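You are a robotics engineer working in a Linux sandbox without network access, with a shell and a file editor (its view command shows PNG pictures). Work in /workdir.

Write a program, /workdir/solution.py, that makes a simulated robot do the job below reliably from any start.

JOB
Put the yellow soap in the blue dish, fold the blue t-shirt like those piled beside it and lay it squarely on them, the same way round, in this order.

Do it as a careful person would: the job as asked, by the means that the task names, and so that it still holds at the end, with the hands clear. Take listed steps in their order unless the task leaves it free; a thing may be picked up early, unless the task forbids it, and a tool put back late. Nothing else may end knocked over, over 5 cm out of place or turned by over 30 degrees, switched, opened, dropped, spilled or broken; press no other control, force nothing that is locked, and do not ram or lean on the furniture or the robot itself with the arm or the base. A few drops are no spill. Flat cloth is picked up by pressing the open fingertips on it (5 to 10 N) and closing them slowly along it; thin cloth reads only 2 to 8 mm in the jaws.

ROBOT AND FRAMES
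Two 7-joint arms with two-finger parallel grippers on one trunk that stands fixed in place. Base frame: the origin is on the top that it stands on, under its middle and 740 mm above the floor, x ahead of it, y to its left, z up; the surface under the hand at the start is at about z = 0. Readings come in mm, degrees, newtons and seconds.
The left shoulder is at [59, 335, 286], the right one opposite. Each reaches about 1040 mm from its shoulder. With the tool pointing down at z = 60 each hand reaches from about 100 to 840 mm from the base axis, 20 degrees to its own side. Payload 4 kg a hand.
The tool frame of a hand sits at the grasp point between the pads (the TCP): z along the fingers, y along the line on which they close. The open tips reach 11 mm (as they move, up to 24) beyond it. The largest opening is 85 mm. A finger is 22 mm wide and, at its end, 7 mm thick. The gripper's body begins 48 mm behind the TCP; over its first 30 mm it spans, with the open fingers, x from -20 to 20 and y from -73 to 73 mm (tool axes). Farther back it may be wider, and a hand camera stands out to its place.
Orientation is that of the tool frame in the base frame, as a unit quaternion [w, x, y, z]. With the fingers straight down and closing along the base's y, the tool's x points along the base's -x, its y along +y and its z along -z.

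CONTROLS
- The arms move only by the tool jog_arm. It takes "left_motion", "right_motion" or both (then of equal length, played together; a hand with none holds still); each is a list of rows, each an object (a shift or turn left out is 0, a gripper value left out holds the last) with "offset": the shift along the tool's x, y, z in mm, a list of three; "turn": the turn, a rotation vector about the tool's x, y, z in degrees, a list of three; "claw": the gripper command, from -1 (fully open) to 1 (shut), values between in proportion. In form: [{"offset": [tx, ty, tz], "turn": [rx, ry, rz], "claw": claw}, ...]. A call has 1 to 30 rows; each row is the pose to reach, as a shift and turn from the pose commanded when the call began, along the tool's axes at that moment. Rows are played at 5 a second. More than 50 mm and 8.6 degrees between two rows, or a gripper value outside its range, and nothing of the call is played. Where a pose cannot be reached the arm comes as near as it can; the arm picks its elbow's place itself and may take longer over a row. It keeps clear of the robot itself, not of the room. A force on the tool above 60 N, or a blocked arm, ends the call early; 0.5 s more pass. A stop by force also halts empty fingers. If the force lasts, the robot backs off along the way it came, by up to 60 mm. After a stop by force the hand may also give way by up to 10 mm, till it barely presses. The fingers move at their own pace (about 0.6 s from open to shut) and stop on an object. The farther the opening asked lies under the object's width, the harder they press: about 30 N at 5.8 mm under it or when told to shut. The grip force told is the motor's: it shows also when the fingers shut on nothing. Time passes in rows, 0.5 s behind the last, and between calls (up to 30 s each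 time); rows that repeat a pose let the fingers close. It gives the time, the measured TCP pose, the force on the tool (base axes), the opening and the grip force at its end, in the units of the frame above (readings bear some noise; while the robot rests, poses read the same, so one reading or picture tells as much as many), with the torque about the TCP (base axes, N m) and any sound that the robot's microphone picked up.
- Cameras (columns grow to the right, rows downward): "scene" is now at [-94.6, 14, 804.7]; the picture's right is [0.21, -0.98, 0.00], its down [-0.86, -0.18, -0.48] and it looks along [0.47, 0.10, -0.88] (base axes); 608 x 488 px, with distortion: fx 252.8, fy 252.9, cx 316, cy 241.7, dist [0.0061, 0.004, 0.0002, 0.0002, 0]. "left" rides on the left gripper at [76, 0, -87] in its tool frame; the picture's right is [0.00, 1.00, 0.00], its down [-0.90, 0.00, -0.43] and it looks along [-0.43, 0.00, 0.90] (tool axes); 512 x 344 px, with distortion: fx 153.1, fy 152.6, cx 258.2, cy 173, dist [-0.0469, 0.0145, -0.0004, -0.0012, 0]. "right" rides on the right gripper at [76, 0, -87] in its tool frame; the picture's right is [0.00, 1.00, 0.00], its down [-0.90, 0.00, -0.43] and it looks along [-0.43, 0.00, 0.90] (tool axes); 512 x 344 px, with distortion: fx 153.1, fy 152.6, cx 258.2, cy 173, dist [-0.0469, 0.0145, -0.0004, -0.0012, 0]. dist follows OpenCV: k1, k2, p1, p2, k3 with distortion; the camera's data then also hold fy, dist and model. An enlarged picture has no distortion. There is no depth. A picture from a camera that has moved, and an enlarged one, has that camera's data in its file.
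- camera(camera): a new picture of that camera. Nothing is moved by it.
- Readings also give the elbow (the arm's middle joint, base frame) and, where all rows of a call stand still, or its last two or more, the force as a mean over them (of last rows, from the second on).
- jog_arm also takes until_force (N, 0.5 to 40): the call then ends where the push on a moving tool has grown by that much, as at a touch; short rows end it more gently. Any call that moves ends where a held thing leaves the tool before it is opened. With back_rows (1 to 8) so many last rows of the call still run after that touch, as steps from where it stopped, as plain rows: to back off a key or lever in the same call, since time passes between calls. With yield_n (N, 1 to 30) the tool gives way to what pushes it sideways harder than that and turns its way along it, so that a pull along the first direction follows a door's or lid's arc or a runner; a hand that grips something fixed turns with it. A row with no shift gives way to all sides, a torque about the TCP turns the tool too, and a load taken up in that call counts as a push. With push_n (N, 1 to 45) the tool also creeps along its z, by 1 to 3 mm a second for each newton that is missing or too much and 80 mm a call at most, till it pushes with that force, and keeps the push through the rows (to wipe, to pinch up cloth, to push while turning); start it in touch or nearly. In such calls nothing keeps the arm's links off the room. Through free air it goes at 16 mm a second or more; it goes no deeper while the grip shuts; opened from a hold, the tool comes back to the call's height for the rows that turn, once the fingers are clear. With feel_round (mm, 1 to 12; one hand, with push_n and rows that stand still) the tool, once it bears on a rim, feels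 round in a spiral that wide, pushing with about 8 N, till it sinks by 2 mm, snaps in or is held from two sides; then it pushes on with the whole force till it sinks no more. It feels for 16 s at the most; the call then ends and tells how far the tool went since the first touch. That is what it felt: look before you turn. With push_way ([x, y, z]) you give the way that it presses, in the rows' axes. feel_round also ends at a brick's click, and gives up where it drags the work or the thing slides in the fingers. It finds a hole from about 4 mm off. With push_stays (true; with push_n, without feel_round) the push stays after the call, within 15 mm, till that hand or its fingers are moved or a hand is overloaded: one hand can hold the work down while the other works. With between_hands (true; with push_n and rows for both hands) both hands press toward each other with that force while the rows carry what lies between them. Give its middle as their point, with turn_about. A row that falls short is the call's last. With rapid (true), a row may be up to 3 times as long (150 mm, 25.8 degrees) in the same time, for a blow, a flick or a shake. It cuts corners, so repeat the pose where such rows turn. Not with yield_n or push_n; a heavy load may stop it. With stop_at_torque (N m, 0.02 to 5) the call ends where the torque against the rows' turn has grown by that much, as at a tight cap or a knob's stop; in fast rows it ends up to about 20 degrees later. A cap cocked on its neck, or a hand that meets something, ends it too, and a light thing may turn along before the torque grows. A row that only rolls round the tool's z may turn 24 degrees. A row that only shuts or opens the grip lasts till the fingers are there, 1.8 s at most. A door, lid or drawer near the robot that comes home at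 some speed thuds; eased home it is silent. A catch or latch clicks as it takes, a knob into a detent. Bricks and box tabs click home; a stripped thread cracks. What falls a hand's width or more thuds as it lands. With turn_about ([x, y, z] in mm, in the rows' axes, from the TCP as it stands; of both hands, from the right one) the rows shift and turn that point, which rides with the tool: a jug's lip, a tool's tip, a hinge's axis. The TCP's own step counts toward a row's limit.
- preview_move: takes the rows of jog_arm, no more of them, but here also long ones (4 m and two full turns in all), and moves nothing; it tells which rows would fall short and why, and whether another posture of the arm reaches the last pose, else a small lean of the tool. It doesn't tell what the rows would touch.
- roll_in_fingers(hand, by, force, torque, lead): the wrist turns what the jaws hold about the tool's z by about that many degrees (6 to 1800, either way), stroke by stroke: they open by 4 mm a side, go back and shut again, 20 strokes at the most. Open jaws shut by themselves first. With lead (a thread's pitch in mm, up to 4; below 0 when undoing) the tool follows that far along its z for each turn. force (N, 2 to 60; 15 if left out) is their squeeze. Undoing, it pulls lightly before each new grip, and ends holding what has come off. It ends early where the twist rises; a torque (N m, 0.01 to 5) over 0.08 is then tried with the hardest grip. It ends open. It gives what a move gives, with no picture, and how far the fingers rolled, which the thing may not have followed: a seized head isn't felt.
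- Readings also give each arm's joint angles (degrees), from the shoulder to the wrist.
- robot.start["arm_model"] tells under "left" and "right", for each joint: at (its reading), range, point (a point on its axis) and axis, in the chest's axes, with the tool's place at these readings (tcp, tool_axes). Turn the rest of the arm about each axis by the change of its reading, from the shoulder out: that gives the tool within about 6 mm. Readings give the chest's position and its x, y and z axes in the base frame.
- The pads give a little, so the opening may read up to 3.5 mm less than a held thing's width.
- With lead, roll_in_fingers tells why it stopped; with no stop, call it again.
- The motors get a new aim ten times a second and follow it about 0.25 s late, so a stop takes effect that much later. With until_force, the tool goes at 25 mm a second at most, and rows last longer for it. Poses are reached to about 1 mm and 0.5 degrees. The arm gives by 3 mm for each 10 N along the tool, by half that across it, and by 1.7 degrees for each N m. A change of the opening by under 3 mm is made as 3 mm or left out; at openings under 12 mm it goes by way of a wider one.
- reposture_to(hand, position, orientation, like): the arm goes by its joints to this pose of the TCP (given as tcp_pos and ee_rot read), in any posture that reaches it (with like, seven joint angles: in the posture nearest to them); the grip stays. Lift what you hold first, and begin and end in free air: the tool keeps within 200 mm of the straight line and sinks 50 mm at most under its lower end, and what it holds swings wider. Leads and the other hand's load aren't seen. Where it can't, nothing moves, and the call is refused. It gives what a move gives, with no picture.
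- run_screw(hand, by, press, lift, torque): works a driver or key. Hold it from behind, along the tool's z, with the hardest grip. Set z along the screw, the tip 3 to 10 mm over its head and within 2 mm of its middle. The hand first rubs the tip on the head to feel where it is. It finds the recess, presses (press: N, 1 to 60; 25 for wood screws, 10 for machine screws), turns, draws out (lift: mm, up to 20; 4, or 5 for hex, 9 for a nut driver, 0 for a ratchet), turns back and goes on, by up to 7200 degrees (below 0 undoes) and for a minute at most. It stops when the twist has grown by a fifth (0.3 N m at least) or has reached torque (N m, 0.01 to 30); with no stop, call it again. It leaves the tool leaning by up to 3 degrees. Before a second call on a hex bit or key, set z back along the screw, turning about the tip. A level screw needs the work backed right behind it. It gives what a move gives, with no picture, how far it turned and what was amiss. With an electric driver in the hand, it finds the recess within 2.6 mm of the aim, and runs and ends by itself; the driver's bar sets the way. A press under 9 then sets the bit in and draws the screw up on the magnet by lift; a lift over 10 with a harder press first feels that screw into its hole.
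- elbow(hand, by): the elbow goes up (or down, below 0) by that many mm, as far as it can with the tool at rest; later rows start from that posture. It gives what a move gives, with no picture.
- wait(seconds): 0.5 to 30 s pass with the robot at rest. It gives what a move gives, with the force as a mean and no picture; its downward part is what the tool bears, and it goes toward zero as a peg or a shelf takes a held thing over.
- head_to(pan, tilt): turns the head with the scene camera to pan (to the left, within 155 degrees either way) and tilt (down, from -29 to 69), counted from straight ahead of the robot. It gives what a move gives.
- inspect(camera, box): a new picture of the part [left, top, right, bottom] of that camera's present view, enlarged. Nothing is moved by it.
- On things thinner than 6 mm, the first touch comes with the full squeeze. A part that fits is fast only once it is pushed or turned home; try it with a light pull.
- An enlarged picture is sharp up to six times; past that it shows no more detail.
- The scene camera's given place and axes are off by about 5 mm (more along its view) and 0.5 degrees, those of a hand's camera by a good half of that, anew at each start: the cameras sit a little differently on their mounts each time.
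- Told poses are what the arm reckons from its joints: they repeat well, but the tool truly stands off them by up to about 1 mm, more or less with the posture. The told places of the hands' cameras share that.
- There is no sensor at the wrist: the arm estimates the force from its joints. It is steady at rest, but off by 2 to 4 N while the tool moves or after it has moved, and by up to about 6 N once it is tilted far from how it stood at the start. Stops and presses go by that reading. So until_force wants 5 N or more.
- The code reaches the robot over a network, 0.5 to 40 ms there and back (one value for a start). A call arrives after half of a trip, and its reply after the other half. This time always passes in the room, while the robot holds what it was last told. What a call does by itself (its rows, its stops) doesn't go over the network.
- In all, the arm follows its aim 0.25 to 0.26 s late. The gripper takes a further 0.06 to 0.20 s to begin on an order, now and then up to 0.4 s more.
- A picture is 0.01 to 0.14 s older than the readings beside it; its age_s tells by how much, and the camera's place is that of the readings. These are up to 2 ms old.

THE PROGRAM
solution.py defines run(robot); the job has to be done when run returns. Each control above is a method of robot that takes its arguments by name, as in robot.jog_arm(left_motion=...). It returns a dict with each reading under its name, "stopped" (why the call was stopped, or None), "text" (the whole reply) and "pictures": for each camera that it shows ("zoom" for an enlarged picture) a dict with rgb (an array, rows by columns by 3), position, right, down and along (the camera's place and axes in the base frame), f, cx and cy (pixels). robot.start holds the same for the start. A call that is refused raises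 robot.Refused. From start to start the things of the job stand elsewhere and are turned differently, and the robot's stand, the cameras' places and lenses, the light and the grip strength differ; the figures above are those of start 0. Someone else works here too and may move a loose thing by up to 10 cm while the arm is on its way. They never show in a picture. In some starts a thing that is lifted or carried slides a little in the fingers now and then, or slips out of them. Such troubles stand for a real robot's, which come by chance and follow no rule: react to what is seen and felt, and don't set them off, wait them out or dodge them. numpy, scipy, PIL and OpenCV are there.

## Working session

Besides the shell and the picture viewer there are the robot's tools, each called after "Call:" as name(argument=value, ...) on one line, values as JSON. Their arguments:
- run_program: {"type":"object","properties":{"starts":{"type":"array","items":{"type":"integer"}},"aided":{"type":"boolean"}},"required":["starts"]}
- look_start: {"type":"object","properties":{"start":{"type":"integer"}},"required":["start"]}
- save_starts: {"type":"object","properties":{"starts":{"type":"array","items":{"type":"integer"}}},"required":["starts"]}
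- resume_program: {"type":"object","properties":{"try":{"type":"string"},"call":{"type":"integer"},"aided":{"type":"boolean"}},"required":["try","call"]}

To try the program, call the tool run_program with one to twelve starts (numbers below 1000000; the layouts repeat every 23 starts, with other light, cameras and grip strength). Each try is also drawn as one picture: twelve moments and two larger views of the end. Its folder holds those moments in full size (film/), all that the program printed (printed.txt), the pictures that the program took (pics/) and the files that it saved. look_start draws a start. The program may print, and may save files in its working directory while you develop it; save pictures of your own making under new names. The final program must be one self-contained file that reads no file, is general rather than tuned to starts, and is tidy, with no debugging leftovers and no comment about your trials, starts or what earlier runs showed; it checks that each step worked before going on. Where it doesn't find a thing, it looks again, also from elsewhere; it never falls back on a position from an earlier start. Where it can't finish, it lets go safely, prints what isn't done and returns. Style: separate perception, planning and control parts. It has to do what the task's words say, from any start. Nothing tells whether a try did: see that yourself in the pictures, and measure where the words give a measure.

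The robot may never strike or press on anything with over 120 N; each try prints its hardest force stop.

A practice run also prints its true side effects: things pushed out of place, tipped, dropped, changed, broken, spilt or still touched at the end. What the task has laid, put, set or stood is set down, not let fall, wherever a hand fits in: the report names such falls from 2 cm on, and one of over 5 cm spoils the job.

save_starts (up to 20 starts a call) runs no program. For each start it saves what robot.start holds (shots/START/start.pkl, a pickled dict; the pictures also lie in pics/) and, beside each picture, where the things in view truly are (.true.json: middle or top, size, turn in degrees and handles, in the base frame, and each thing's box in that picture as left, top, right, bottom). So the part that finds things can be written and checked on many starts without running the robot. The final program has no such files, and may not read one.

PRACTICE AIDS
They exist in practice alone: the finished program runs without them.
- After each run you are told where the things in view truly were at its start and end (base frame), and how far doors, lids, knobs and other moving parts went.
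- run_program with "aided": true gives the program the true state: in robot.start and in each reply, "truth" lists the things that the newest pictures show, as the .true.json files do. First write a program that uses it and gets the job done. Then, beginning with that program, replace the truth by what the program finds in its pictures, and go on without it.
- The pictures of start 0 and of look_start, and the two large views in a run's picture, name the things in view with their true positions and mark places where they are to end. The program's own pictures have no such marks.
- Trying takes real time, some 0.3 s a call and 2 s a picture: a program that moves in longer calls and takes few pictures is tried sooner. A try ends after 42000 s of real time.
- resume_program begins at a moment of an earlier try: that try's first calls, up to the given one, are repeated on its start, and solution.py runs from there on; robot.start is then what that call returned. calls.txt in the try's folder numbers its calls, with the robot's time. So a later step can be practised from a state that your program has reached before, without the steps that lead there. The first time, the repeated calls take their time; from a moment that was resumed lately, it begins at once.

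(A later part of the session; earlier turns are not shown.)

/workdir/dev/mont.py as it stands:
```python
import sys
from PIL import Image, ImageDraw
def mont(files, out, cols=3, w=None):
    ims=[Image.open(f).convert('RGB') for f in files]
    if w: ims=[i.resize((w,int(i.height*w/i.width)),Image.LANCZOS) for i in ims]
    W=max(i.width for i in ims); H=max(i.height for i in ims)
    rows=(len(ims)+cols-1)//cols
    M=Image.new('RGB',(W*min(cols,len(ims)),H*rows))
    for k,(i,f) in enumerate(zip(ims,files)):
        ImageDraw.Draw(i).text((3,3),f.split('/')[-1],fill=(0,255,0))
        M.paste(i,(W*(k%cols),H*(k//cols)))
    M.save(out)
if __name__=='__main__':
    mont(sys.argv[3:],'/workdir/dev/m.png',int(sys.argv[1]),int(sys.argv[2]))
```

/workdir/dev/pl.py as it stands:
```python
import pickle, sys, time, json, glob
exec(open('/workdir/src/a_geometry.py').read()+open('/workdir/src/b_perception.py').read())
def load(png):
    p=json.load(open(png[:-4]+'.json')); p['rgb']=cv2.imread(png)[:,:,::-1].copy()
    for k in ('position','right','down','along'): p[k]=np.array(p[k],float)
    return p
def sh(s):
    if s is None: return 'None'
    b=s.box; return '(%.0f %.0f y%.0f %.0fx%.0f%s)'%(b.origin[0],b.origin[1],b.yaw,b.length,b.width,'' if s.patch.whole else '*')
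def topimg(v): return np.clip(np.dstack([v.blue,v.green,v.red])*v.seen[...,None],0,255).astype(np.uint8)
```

View /workdir/dev/m.png

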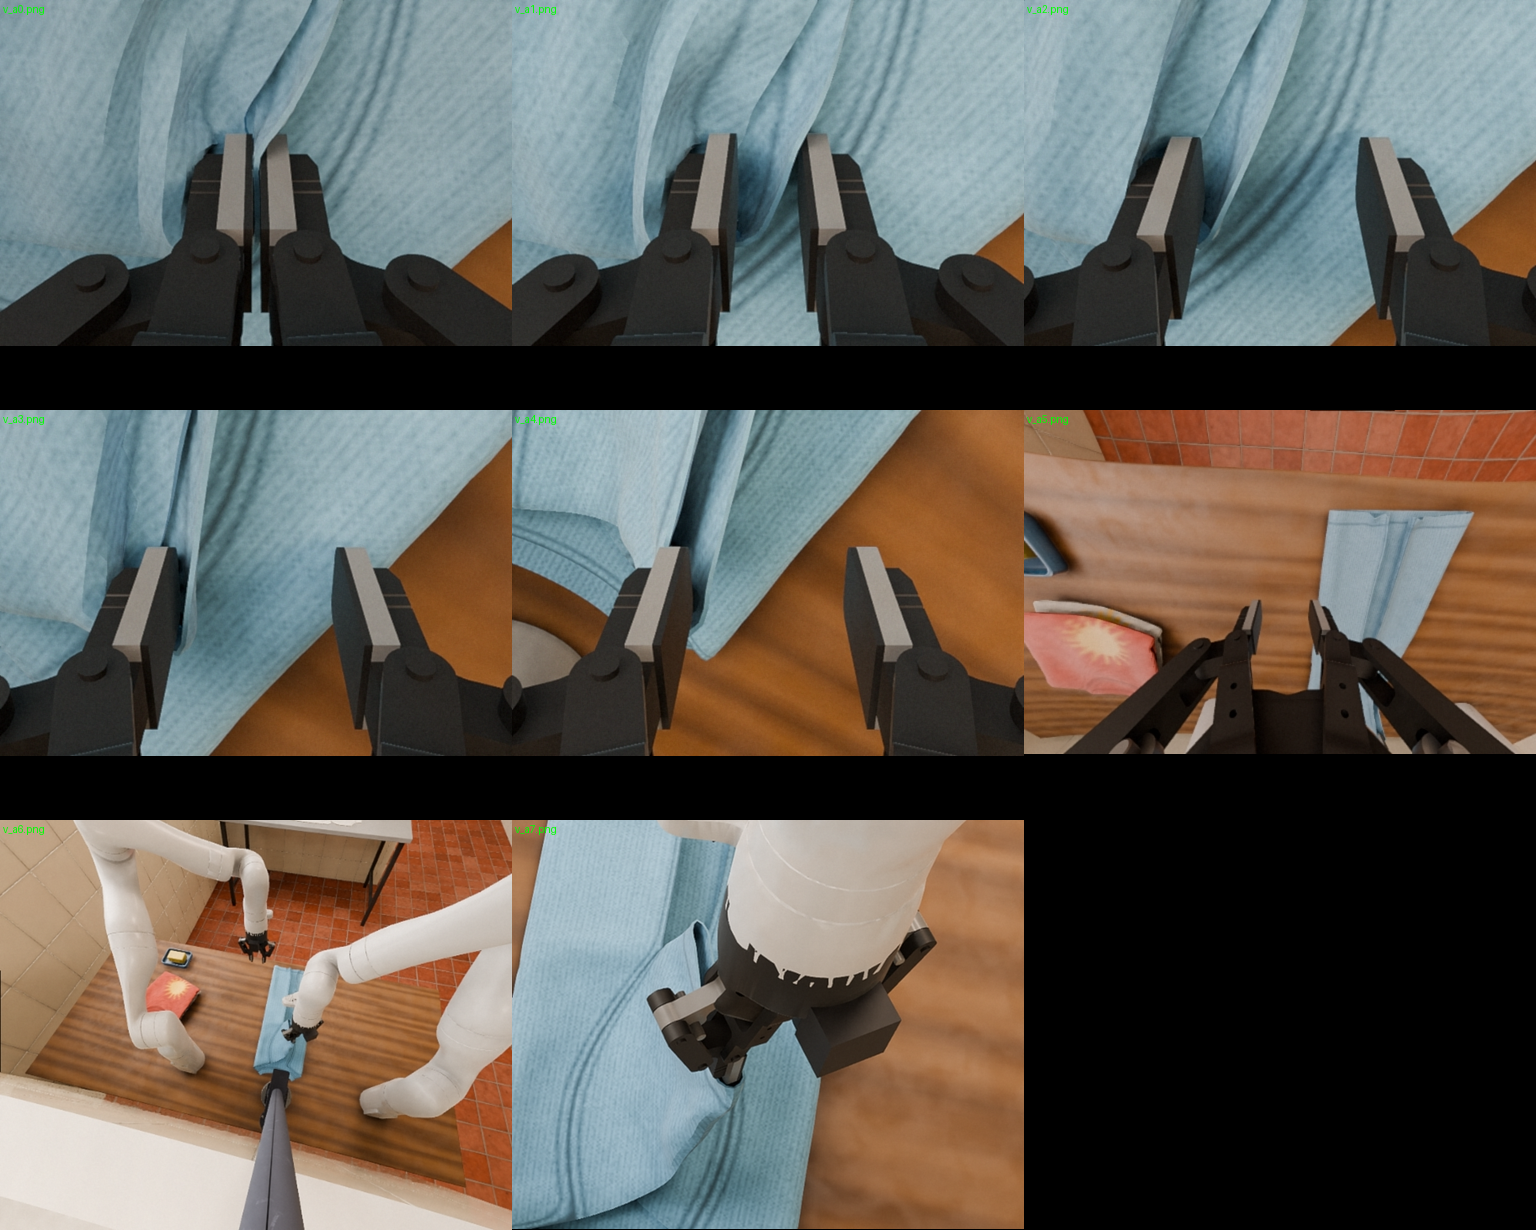

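```bash
cd /workdir; cat dev/cl.py dev/st2.py dev/res.py dev/o_v2.py dev/o_plain.py dev/ed.py
```

```text
"""cl.py RUN cols scale which(1-based, or -1 last) starts... : top views of the cloth sightings"""
import sys, pickle, glob, os
sys.path.insert(0,'/workdir/dev')
exec(open('/workdir/src/a_geometry.py').read()+open('/workdir/src/b_perception.py').read())
from ortho import project
def crop(p,c,yaw,z,r,s):
    F=Frame(flat(c),yaw); U,W=np.meshgrid(np.arange(r,-r,-1/s),np.arange(r,-r,-1/s),indexing='ij')
    uv=np.nan_to_num(project(p,F.origin+U[...,None]*F.along+W[...,None]*F.across+z*UP),nan=-9).astype(np.float32)
    im=cv2.remap(p['rgb'],uv[...,0],uv[...,1],cv2.INTER_CUBIC)
    return im,lambda P:tuple(int(round((r-a)*s)) for a in F.local(P)[::-1])
if __name__=='__main__':
    run,cols,size,r=sys.argv[1],int(sys.argv[2]),int(sys.argv[3]),float(sys.argv[4]); ims=[]
    for s in sys.argv[6:]:
        fs=sorted(glob.glob(f'/workdir/runs/{run}_start{s}/cloth*.pkl'),key=lambda f:int(f.split('cloth')[-1][:-4]))
        for k in map(int,sys.argv[5].split(',')):
            if not fs or k>len(fs): continue
            D=pickle.load(open(fs[k-1 if k>0 else k],'rb')); pi=D['truth']['folded red t-shirt']; c=D['box'][0]; yaw=0
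            on=np.linalg.norm(c[:2]-pi['centre'][:2])<120
            if on: c,yaw=pi['centre'],pi['yaw']-90
            im,px=crop(D['picture'],c,yaw,D['height'],r,size/2/r); im=cv2.resize(im,(size,size))
            g=im.astype(np.float32); m=np.percentile(g[size//3:2*size//3,size//3:2*size//3,1],70); im=np.clip(255*(g/m*0.8)**1.6,0,255).astype(np.uint8)
            if on:
                for q in Box(flat(c),yaw,244,215).corners(): cv2.drawMarker(im,px(q),(0,255,0),cv2.MARKER_CROSS,9)
            t=D['truth']['blue t-shirt']
            cv2.putText(im,f"{s}:{k} z{t.get('top_z','')}",(2,12),0,.45,(255,255,0)); ims.append(im)
    while len(ims)%cols: ims.append(ims[0]*0)
    cv2.imwrite('/workdir/dev/m.png',np.vstack([np.hstack(ims[i:i+cols]) for i in range(0,len(ims),cols)])[:,:,::-1])
exec(open('/workdir/dev/st.py').read().split("if __name__")[0])
def creases(run,s):
    first=1 if s=='7' else -1
    p0,t0,_,_=L(run,s,1); p1,t1,_,_=L(run,s,2); p2,t2,_,_=L(run,s,3)
    def W(p,F,us):
        l=F.local(p.outline); h=np.percentile(l[:,0],97); return np.array([np.ptp(l[np.abs(l[:,0]-(h-u))<8,1]) for u in us])
    F0=side_edge(p0.outline,Frame(np.zeros(3),4),-first); w0=W(p0,F0,[30,130,230]).mean()
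    F1=side_edge(p1.outline,Frame(np.zeros(3),4),-first); l=F1.local(p1.outline); h=np.percentile(l[:,0],97); us=[30,150,300,430]
    c1=np.array([(first*l[np.abs(l[:,0]-(h-u))<8,1]).max() for u in us])-w0/2
    w=W(p2,fit_box(p2,4),us)+2
    return c1,w-c1,w,(t1['top_z'],t2['top_z'])
if __name__=='__main__':
  for s in sys.argv[2:]:
    try: c=creases(sys.argv[1],s); print(s,'first',r(c[0]),'second',r(c[1]),'W',r(c[2]),'top',c[3])
    except Exception as e: print(s,repr(e))
import sys, pickle, glob
exec(open('/workdir/src/a_geometry.py').read()+open('/workdir/src/b_perception.py').read())
r=lambda x: np.round(x).astype(int).tolist()
for s in sys.argv[2:]:
    fs=sorted(glob.glob(f'/workdir/runs/{sys.argv[1]}_start{s}/cloth*.pkl'),key=lambda f:int(f.split('cloth')[-1][:-4]))
    if not fs: continue
    D=pickle.load(open(fs[-1],'rb')); pi=D['truth']['folded red t-shirt']; t=D['truth']['blue t-shirt']; F=Frame(flat(pi['centre']),pi['yaw']-90)
    c=np.array(t['corners']); L=F.local(c); e=[c[1]-c[0],c[2]-c[1]]; k=int(abs(unit(e[1])@F.along)>abs(unit(e[0])@F.along))
    print(s,'size',r(np.linalg.norm(e[k][:2])),r(np.linalg.norm(e[1-k][:2])),'yaw',r(wrap(azimuth(e[k])-F.yaw,180)),'over near/far/right/left',r([-L[:,0].min()-122,L[:,0].max()-122,-L[:,1].min()-107.5,L[:,1].max()-107.5]),'top',t['top_z'],
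      'hem',[r([*F.local(np.array(q)),q[2]]) for q in t['own_corners'][:2]],'neck',[r([*F.local(np.array(v)),v[2]]) for k,v in t.items() if 'top_edge' in k or 'middle' in k or 'neck' in k])
print(t)
V = {}
OPEN = ((0, 0, 0), (0, 0, 16))
RC = OPEN + ((12, 2, 40), (34, 8, 40), (26, 25, 40), (26, 85, 40))
RN = OPEN + ((12, 0, 40), (20, 6, 40), (14, 25, 40), (14, 85, 40))
def variant(name):
    pitch, rel = {'B': (0, WIPE), 'C': (0, RC), 'N': (0, RN), 'H': (12, RC)}[name]
    g = globals()
    g['SIDE_PINCH'] = replace(SIDE_PINCH, pitch=pitch, release=rel)
    g['HEM_PINCH'] = replace(HEM_PINCH, release=rel)
    g['PACKET_PINCH'] = replace(PACKET_PINCH, release=rel)
def fold_and_pile(self):
    cloth = self.lay_on_pile(self.turn_packet(self.fold_hem(self.fold_sides())))
    packet = replace(fit_packet(cloth.patch, self.pile.yaw), top=self.pile.top + PACKET_TOP)
    log('ONPILE', rr(self.pile.local(packet.origin)), rr([packet.yaw - self.pile.yaw, packet.length, packet.width]))
    if V['slide']:
        globals()['TURN_PRESS'] = V['slide']
        self.rig.slide_cloth({'left': plan_turn(packet, self.pile.origin, self.pile.yaw - packet.yaw)})
        packet = fit_packet(self.locate_on_pile().patch, self.pile.yaw)
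        log('ONPILE', rr(self.pile.local(packet.origin)), rr([packet.yaw - self.pile.yaw, packet.length, packet.width]))
Job.fold_and_pile = fold_and_pile
_run = run
def run(robot):
    k = which(robot); name = 'CNBBNHCHBCCB'[k]; variant(name); V['slide'] = (0, 5, 9)[k % 3]; globals()['TURN_PRESS'] = (10, 14)[k % 2]; log(k, name, V, TURN_PRESS)
    try: _run(Spy(robot))
    except Exception: log(traceback.format_exc())
_run = run
def run(robot):
    try: _run(Spy(robot))
    except Exception: log(traceback.format_exc())
def sub(path, *pairs):
    s=open(path).read()
    for a,b in pairs:
        assert s.count(a)==1,(path,a,s.count(a)); s=s.replace(a,b)
    open(path,'w').write(s)
def between(path,a,b,new):
    s=open(path).read(); i=s.index(a); j=s.index(b,i) if b else len(s); open(path,'w').write(s[:i]+new+s[j:])
```

```bash
cd /workdir; cut -c1-200 runs/013_start9/log.txt | sed -n 1,75p
```

```text
9 C {'slide': 0} 14
1 jog t=5.4 real=20 L[308, 453, 412] F[0, 1, 1] w=85.1 g=0.0 
2 rep t=11.0 real=41 L[308, 454, 413] F[0, 1, 0] w=85.1 g=0.1 
3 jog t=15.7 real=58 R[461, -222, 244] F[1, -1, 0] w=85.1 g=0.1 
4 jog t=20.2 real=74 R[393, -430, 234] F[0, 0, 0] w=85.1 g=0.0 
5 rep t=25.0 real=94 R[392, -431, 233] F[0, 0, 0] w=85.1 g=0.0 
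7 jog t=27.2 real=104 L[218, 483, 293] F[-1, 0, 1] w=85.1 g=0.1 
SEEN pile [249, 514] [-4, 233, 210] truth {'centre': [249, 512, 31], 'size': [215, 244, 21], 'yaw': 86, 'tilt': 0, 'foot_top_z': [21, 41]}
9 jog t=30.0 real=118 L[296, 511, 169] F[-2, 1, 2] w=0.0 g=21.0 
10 rep t=32.5 real=127 L[296, 510, 170] F[-1, -1, 1] w=0.0 g=20.8 
11 jog t=33.5 real=133 L[296, 510, 109] F[-1, 1, 2] w=0.0 g=21.1 
12 jog t=37.0 real=152 L[296, 510, 62] F[-1, 1, 3] w=0.0 g=16.3 until_force stopped in row 14 (left hand): the force on the tool changed by as much as was asked; the commanded pose now lies on the row
13 jog t=38.0 real=159 L[296, 510, 120] F[0, -1, 0] w=0.0 g=21.1 
14 jog t=40.7 real=171 L[446, 541, 141] F[0, 1, 1] w=84.7 g=0.1 
15 rep t=42.1 real=177 L[446, 542, 141] F[-2, 2, 0] w=84.7 g=0.1 
SEEN dish [495, 570] [90, 122, 92] truth {'centre': [495, 570, 11], 'size': [120, 90, 22], 'yaw': 90, 'tilt': 0, 'foot_top_z': [0, 22]}
17 jog t=45.3 real=190 L[305, 860, 139] F[-1, 0, 1] w=84.7 g=0.0 
19 jog t=50.2 real=209 L[307, 453, 414] F[-1, 1, 1] w=84.7 g=0.2 
20 rep t=54.8 real=226 L[308, 454, 413] F[-2, 0, -1] w=84.7 g=0.0 
22 jog t=59.7 real=245 L[303, 860, 138] F[-1, 1, 0] w=84.7 g=0.1 
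23 rep t=62.3 real=255 L[305, 860, 139] F[0, 0, 0] w=84.7 g=0.2 
25 jog t=65.9 real=271 L[392, 431, 232] F[-1, 2, 0] w=84.7 g=0.1 
26 jog t=70.2 real=287 R[298, -28, 412] F[1, -2, 0] w=85.1 g=0.0 
27 rep t=72.2 real=293 R[297, -28, 413] F[0, 1, 0] w=85.1 g=0.1 
29 jog t=77.0 real=312 R[309, -454, 411] F[0, 0, 1] w=85.1 g=0.2 
30 rep t=82.8 real=331 R[307, -454, 413] F[0, 0, 0] w=85.1 g=0.0 
32 jog t=85.0 real=342 R[392, -430, 233] F[0, -1, 0] w=85.1 g=0.0 
33 rep t=87.4 real=350 R[392, -431, 233] F[1, -1, 0] w=85.1 g=0.1 
34 jog t=90.9 real=362 L[167, 606, 413] F[0, 0, 0] w=84.7 g=0.0 
35 rep t=97.3 real=387 L[167, 606, 413] F[-2, 2, -1] w=84.7 g=0.0 
37 jog t=101.5 real=407 L[345, 357, 139] F[-2, 2, 1] w=84.7 g=0.1 
38 rep t=104.0 real=418 L[345, 356, 139] F[-1, 1, 1] w=84.7 g=0.1 
SEEN soap [404, 356] [2, 76, 46] truth {'centre': [403, 355, 15], 'size': [45, 75, 30], 'yaw': 93, 'tilt': 0, 'foot_top_z': [0, 30]}
40 jog t=105.4 real=425 L[345, 354, 124] F[-2, 2, 1] w=84.7 g=0.0 
41 rep t=108.9 real=441 L[344, 353, 123] F[-1, 0, -1] w=84.7 g=0.1 
42 jog t=109.8 real=445 L[342, 354, 88] F[0, 0, 1] w=84.7 g=0.2 
44 jog t=111.0 real=453 L[403, 356, 69] F[-2, 1, 1] w=69.9 g=0.0 
45 jog t=113.8 real=464 L[403, 356, 26] F[0, 0, 0] w=69.9 g=0.0 until_force 
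46 jog t=115.1 real=472 L[404, 356, 27] F[-2, 0, 1] w=45.2 g=25.7 
47 jog t=116.4 real=479 L[422, 383, 77] F[-1, 0, 1] w=0.0 g=3.0 stopped in row 5 (left hand): the held thing left the tool; the commanded pose is now the measured one
48 jog t=118.0 real=486 L[422, 383, 77] F[-1, 1, 0] w=54.7 g=0.0 
49 jog t=118.7 real=490 L[422, 383, 120] F[-2, 0, 0] w=54.7 g=0.0 
50 jog t=121.2 real=500 L[444, 543, 141] F[-1, 0, 1] w=84.7 g=0.1 
SEEN dish [495, 570] [90, 122, 92] truth {'centre': [495, 570, 11], 'size': [120, 90, 22], 'yaw': 90, 'tilt': 0, 'foot_top_z': [0, 22]}
52 jog t=123.7 real=512 L[346, 351, 139] F[0, 1, -1] w=84.7 g=0.0 
SEEN soap [398, 346] [152, 75, 46] truth {'centre': [397, 345, 15], 'size': [45, 75, 30], 'yaw': 62, 'tilt': 0, 'foot_top_z': [0, 30]}
54 jog t=126.1 real=524 L[346, 373, 122] F[0, 1, 0] w=84.7 g=0.0 
55 jog t=127.0 real=528 L[344, 376, 88] F[1, 1, 2] w=84.7 g=0.0 
57 jog t=128.2 real=535 L[398, 344, 68] F[-1, 1, 1] w=69.9 g=0.1 
58 jog t=131.0 real=548 L[398, 344, 26] F[-1, 1, 2] w=69.9 g=0.1 until_force 
59 jog t=132.7 real=558 L[398, 344, 27] F[0, -1, 2] w=44.8 g=26.1 
60 jog t=136.9 real=585 L[494, 490, 76] F[-2, -1, 0] w=44.8 g=25.9 
62 jog t=138.5 real=596 L[496, 570, 59] F[-1, 3, -1] w=44.8 g=25.5 
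63 jog t=141.4 real=616 L[495, 570, 31] F[-1, 1, 1] w=44.8 g=25.9 until_force stopped in row 12 (left hand): the force on the tool changed by as much as was asked; the commanded pose now lies on the r
64 jog t=142.7 real=623 L[495, 570, 31] F[-1, 1, 1] w=54.0 g=0.0 
65 jog t=143.7 real=627 L[495, 570, 120] F[-1, 2, -1] w=54.3 g=0.0 
66 jog t=147.0 real=641 L[445, 542, 142] F[-1, 1, 0] w=85.1 g=0.1 
SEEN dish [496, 571] [90, 126, 92] truth {'centre': [495, 570, 11], 'size': [120, 90, 22], 'yaw': 90, 'tilt': 0, 'foot_top_z': [0, 22]}
68 jog t=149.5 real=653 L[391, 432, 233] F[-1, 2, 2] w=85.1 g=0.1 
69 rep t=151.0 real=659 L[392, 431, 233] F[-2, 1, 1] w=85.1 g=0.1 
70 jog t=154.9 real=674 R[346, -71, 455] F[0, -1, 0] w=85.1 g=0.0 
71 rep t=156.6 real=682 R[346, -71, 456] F[0, -2, -1] w=85.1 g=0.0 
73 jog t=158.7 real=692 R[298, 66, 494] F[1, 0, -1] w=85.1 g=0.0 
74 rep t=160.1 real=698 R[299, 66, 494] F[0, 0, 0] w=85.1 g=0.1 
SEEN blue t-shirt [321, 67] [0, 512, 558] truth {'centre': [301, 69, 2], 'corners': [[155, 334, 3], [194, -213, 3], [573, -94, 3], [547, 270, 2]], 'top_z': 7, 'own_corners': [[547, 270, 2], [573, -94,
76 jog t=164.2 real=713 R[555, -85, 125] F[0, -1, 1] w=39.5 g=0.0 
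77 rep t=167.1 real=726 R[557, -86, 127] F[0, 0, 0] w=39.5 g=0.1 
78 jog t=172.6 real=750 L[234, -190, 126] F[0, 2, 0] w=39.5 g=0.1 
79 jog t=174.3 real=783 L[230, -189, 26] F[0, 1, 1] w=39.5 g=0.1 R[556, -85, 26] F[1, -1, 1] w=39.5 g=0.0 
80 jog t=177.2 real=1026 L[222, -177, 26] F[1, -2, 6] w=4.9 g=3.8 R[558, -69, 26] F[0, -2, 7] w=4.9 g=3.9 push_n 
81 jog t=180.7 real=1203 L[201, 36, 33] F[0, -1, 0] w=4.6 g=3.2 R[548, -22, 32] F[-1, -1, 1] w=4.6 g=2.9 
82 jog t=183.2 real=1288 L[200, 60, 122] F[-2, 0, 1] w=40.3 g=0.0 R[548, 3, 122] F[1, -1, 0] w=40.3 g=0.0 
83 jog t=188.4 real=1317 L[392, 431, 233] F[0, 0, 0] w=85.1 g=0.0 
84 jog t=192.6 real=1331 R[285, 88, 460] F[1, -1, -1] w=85.1 g=0.1 
85 rep t=195.3 real=1342 R[284, 88, 459] F[1, -1, 0] w=85.1 g=0.1 
```

```bash
cd /workdir; ls runs/013_start9/pics | head -20; python dev/mont.py 3 512 $(ls runs/013_start9/pics/*.png | head -12); cat dev/pall.py; cat dev/fake3.py | head -80
```

```text
000_left.json
000_left.png
000_right.json
000_right.png
000_scene.json
000_scene.png
009_left.json
009_left.png
012_left.json
012_left.png
022_left.json
022_left.png
025_left.json
025_left.png
029_left.json
029_left.png
033_left.json
033_left.png
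038_right.json
038_right.png
exec(open('/workdir/dev/pl.py').read())
import re
def truth(s):
    T={}
    for c in ['scene','left','right']:
        for t in json.load(open(f'/workdir/shots/{s%23}/pics/000_{c}.true.json'))['things']: T[t['name']]=t
    return T
for d in sys.argv[1:]:
    s=int(d.split('start')[1]); T=truth(s)
    print('==',d,'soap',np.round(T['yellow soap']['centre'][:2]),'pile',np.round(T['folded red t-shirt']['centre'][:2]),round(T['folded red t-shirt']['yaw']-90))
    for f in sorted(glob.glob(f'{d}/pics/*t.png'))[2:12]:
        p=load(f)
        if 'dist' not in p: continue
        di=find_dish(TopView(p,[],DISH_TOP))
        print(f[-13:-4].strip('/'),np.round(p['position']).astype(int),'S',sh(find_soap(TopView(p,[],SOAP_TOP))),'D',sh(di),di and di.patch.whole and soap_lies_in(di),'P',sh(find_pile(TopView(p,[],31))))
"""fake2 + drawn pictures + a polygon for the cloth: runs the whole program offline"""
import sys, time, importlib.util, numpy as np, cv2, json, traceback
sys.path.insert(0,'/workdir/dev')
from fake2 import Fake, G, Rot
class Fake3(Fake):
    def __init__(s,n,m):
        super().__init__(n); s.m=m; T={t['name']:t for t in s.start['truth']}; s.T=T
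        B=lambda t,off,l,w,top: m.Box(m.flat(t['centre']),t['yaw']+off,l,w,top)
        s.pile=B(T['folded red t-shirt'],-90,232,208,41); s.soap=B(T['yellow soap'],90,75,45,30); s.dish=B(T['blue dish'],0,120,90,22)
        s.F=m.Frame(np.array([78.,54-100*(n%23==7),0]),4)
        half=[(0,0),(-5,45),(-18,70),(10,182),(96,277),(205,222),(190,182),(483,182)]
        s.poly=np.array(half+[(u,-v) for u,v in half[::-1]],float); s.z=3; s.stage=0; s.held=0
    def camera(s,camera):
        m=s.m; x,X,_,_=s.A[camera].forward(s.q[camera])
        p=dict(position=x+X@[76,0,-87],right=X@[0,1,0],down=X@m.unit([-.9,0,-.43]),along=X@m.unit([-.43,0,.9]),f=153.,fy=153.,cx=258.,cy=173.,dist=[0]*5)
        im=np.zeros((344,512,3),np.uint8); im[:]=(160,105,60)
        def draw(P,z,c):
            P=np.array(P,float); P=np.concatenate([np.linspace(a,b,20) for a,b in zip(P,np.roll(P,-1,0))]); P[:,2]=z; d=P-p['position']; dz=np.maximum(d@p['along'],5)
            uv=np.c_[258+153*(d@p['right'])/dz,173+153*(d@p['down'])/dz]; cv2.fillPoly(im,[np.round(uv*16).astype(np.int32)],c,cv2.LINE_AA,4)
        draw(s.dish.corners(),18,(70,120,160)); draw(s.pile.corners(),31,(220,110,100))
        draw([s.pile.point(55+45*np.cos(a),45*np.sin(a)) for a in np.linspace(0,6.2,20)],41,(240,210,150))
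        draw(s.soap.corners(),26,(230,205,140)); draw([s.F.point(u,v) for u,v in s.poly],s.z,(150,185,205))
        p['rgb']=im; r=s.rep(); r['pictures']={camera:p}; return r
    def jog_arm(s,**kw):
        m=s.m; w0=dict(s.w); r=super().jog_arm(**kw)
        for h in s.A:
            if h+'_motion' not in kw: continue
            P=np.array(r[h+'_tcp_pos'])
            if 'until_force' in kw and s.w[h]==0 and s.pile.outside(P)<0 and P[2]<66:
                s.q[h],_=s.A[h].solve(s.q[h],G['Pose'](np.array([P[0],P[1],65.3]),Rot.from_matrix(s.A[h].forward(s.q[h])[1]))); r=s.rep(); r['stopped']='touch'
            elif s.w[h]==0 and w0[h]>0 and P[2]<60: s.held=45 if s.soap.outside(P)<0 else 4; r=s.rep()
            elif s.w[h]>0 and s.held==45:
                s.held=0; s.soap=m.Box(m.flat(P),s.dish.yaw,75,45,30); r=s.rep()
        return r
def load():
    spec=importlib.util.spec_from_file_location('sol','/workdir/solution.py'); m=importlib.util.module_from_spec(spec); sys.modules['sol']=m; spec.loader.exec_module(m); return m
def hook(m,f):
    def after(name,fn):
        o=getattr(m,name)
        def w(*a,**k):
            f.pending=lambda: fn(*a,**k); return o(*a,**k)
        setattr(m,name,w)
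    def side(wing,sd,flap,drag):
        f.F.origin=f.F.origin+drag; f.poly[:,1]=sd*np.minimum(sd*f.poly[:,1],182-flap-6); f.z=6
    def hem(*a): f.poly[:,0]=np.minimum(f.poly[:,0],222); f.F.origin=f.F.origin+[40,0,0]; f.z=12
    def trn(packet,goal,angle,*a):
        f.poly=f.F.local(np.array([f.F.point(u,v) for u,v in f.poly]))-f.F.local(packet.origin); f.F=m.Frame(goal,f.F.yaw+angle)
    def lay(arms,hand,packet,outline,pile,*a): f.F=m.Frame(pile.origin,pile.yaw); f.z=53
    after('plan_side_fold',side); after('plan_hem_fold',hem); after('plan_turn',trn); after('plan_lay',lay)
    for name in ('move_cloth','slide_cloth'):
        def mk(o):
            def w(*a,**k):
                r=o(*a,**k); f.pending(); f.pending=lambda:None; f.marks.append(round(f.t)); return r
            return w
        setattr(m.Rig,name,mk(getattr(m.Rig,name)))
    f.marks=[]
if __name__=='__main__':
    for n in sys.argv[1:]:
        t=time.process_time(); m=load(); f=Fake3(int(n),m); hook(m,f)
        try: m.run(f)
        except Exception: traceback.print_exc()
        print(n,'time',round(f.t),f.marks,'calls',f.n,'repostures',f.rp,'cpu',round(time.process_time()-t),f.notes,flush=True)
```

View /workdir/dev/m.png

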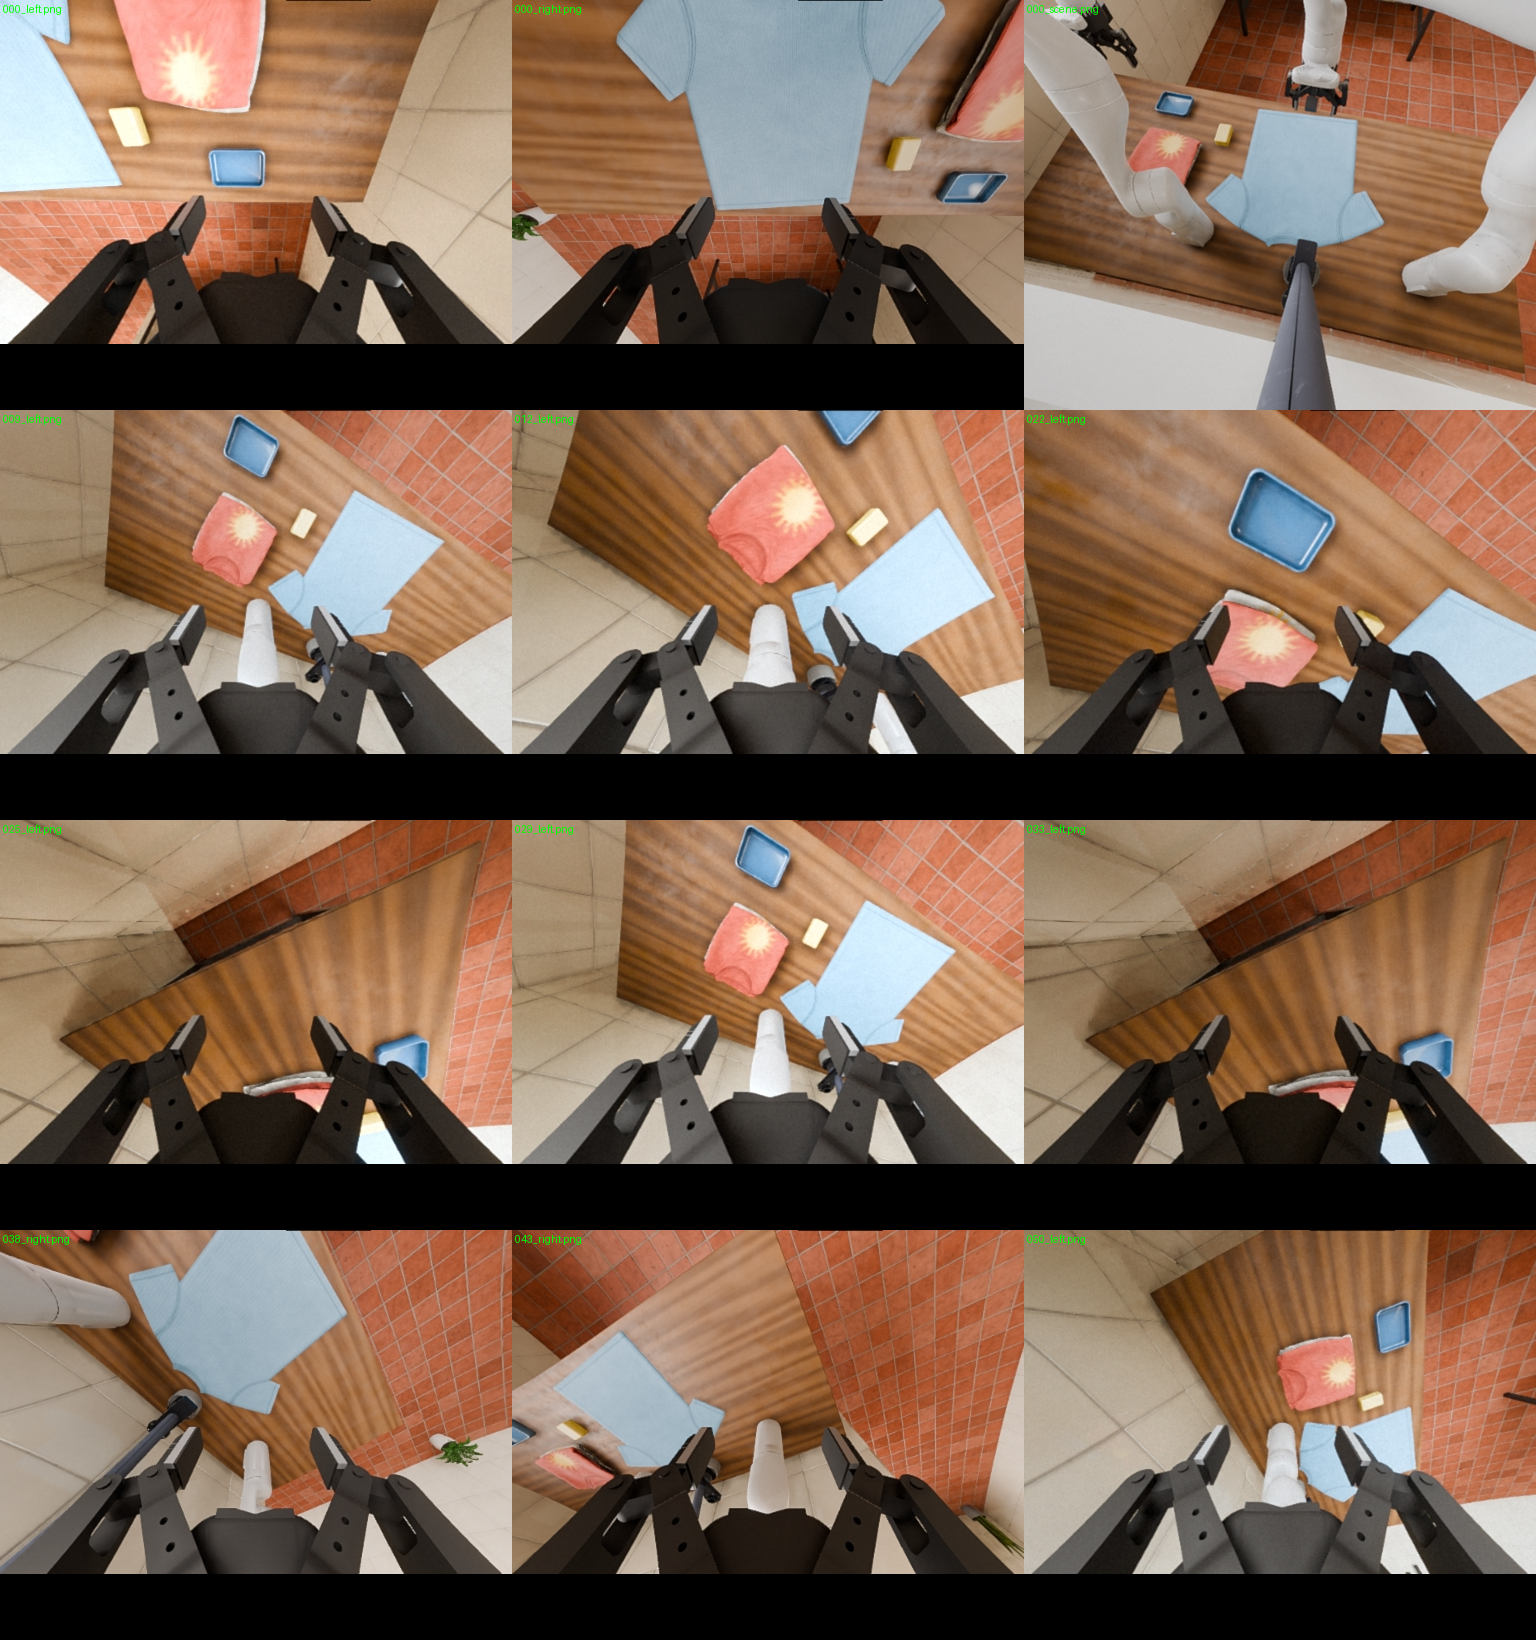

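```bash
cd /workdir; python dev/res.py 013 0 1 2 3 4 5 6 7 8 9 10 11; python dev/st2.py 013 0 1 2 3 4 5 6 7 8 9 10 11; python dev/cl.py 013 4 380 170 -1 0 1 2 3 4 5 6 7 8 9 10 11
```

```text
0 size 212 227 yaw 1 over near/far/right/left [-8, 0, -3, 15] top 76.0 hem [[-119, -58, 51], [-104, 98, 46]] neck [[-122, 19, 43]]
1 size 224 217 yaw 0 over near/far/right/left [-3, 2, -11, 12] top 78.0 hem [[-105, -78, 48], [-100, 77, 48]] neck [[-123, 16, 41]]
2 size 225 178 yaw 1 over near/far/right/left [-4, -2, -19, -4] top 78.0 hem [[-101, -75, 45], [-104, 47, 48]] neck [[-123, 17, 40]]
3 size 233 199 yaw -1 over near/far/right/left [1, -1, -9, 13] top 73.0 hem [[-103, -68, 48], [-93, 89, 47]] neck [[-126, 8, 36]]
4 size 233 187 yaw 6 over near/far/right/left [-5, -7, 4, 7] top 76.0 hem [[-101, -88, 46], [-84, 99, 45]] neck [[-127, 1, 35]]
5 size 210 246 yaw 8 over near/far/right/left [-29, 0, 29, 2] top 74.0 hem [[-95, -102, 46], [-89, 88, 46]] neck [[-111, -27, 43]]
6 size 238 152 yaw -3 over near/far/right/left [7, -8, -33, -2] top 79.0 hem [[-84, 3, 47], [-89, 50, 50]] neck [[-122, 11, 37]]
7 size 225 190 yaw 3 over near/far/right/left [-5, -2, -4, 6] top 79.0 hem [[-61, -121, 15], [-83, 58, 49]] neck [[-126, 21, 36]]
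8 size 215 198 yaw 2 over near/far/right/left [-13, 1, 3, -12] top 76.0 hem [[-85, -68, 50], [-88, 67, 51]] neck [[-109, -19, 43]]
9 size 238 162 yaw -1 over near/far/right/left [18, -8, -25, -11] top 94.0 hem [[-93, -38, 46], [-86, 58, 47]] neck [[-128, 2, 32]]
10 size 205 196 yaw 11 over near/far/right/left [-12, -7, 27, 13] top 78.0 hem [[-100, -134, 16], [-80, 72, 60]] neck [[-128, 22, 32]]
11 size 235 207 yaw 5 over near/far/right/left [-3, -1, 4, -12] top 76.0 hem [[-98, -76, 49], [-75, 78, 46]] neck [[-126, -10, 34]]
{'name': 'blue t-shirt', 'centre': [259.0, 526.0, 53.0], 'corners': [[125.0, 613.0, 42.0], [149.0, 407.0, 43.0], [380.0, 448.0, 61.0], [364.0, 628.0, 62.0]], 'top_z': 76.0, 'own_corners': [[161.0, 444.0, 49.0], [170.0, 599.0, 46.0], [200.0, 480.0, 58.0], [209.0, 566.0, 47.0]], 'lies_open': 0.3, 'neck': [127.0, 507.0, 34.0]}
0 first [109, 110, 110, 106] second [107, 105, 103, 104] W [216, 215, 213, 210] top (19.0, 24.0)
1 first [103, 104, 108, 110] second [105, 106, 103, 103] W [208, 210, 211, 212] top (23.0, 24.0)
2 first [91, 93, 93, 89] second [99, 100, 102, 102] W [190, 193, 195, 191] top (30.0, 25.0)
3 first [105, 107, 109, 108] second [106, 104, 102, 103] W [212, 211, 211, 211] top (29.0, 25.0)
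4 first [112, 112, 114, 110] second [109, 103, 97, 100] W [221, 215, 210, 210] top (20.0, 27.0)
5 first [114, 113, 106, 102] second [109, 111, 113, 108] W [224, 224, 219, 209] top (35.0, 35.0)
6 first [94, 96, 93, 93] second [76, 74, 71, 67] W [170, 170, 165, 161] top (21.0, 55.0)
7 first [111, 111, 111, 110] second [107, 107, 106, 107] W [217, 218, 217, 217] top (20.0, 25.0)
8 first [102, 101, 100, 97] second [105, 105, 105, 108] W [207, 206, 205, 205] top (18.0, 24.0)
9 first [107, 106, 105, 99] second [76, 75, 62, 57] W [183, 181, 167, 156] top (34.0, 50.0)
10 first [109, 111, 112, 113] second [110, 106, 100, 102] W [219, 217, 212, 215] top (41.0, 42.0)
11 first [105, 103, 101, 98] second [104, 105, 105, 105] W [209, 208, 205, 203] top (29.0, 23.0)
```

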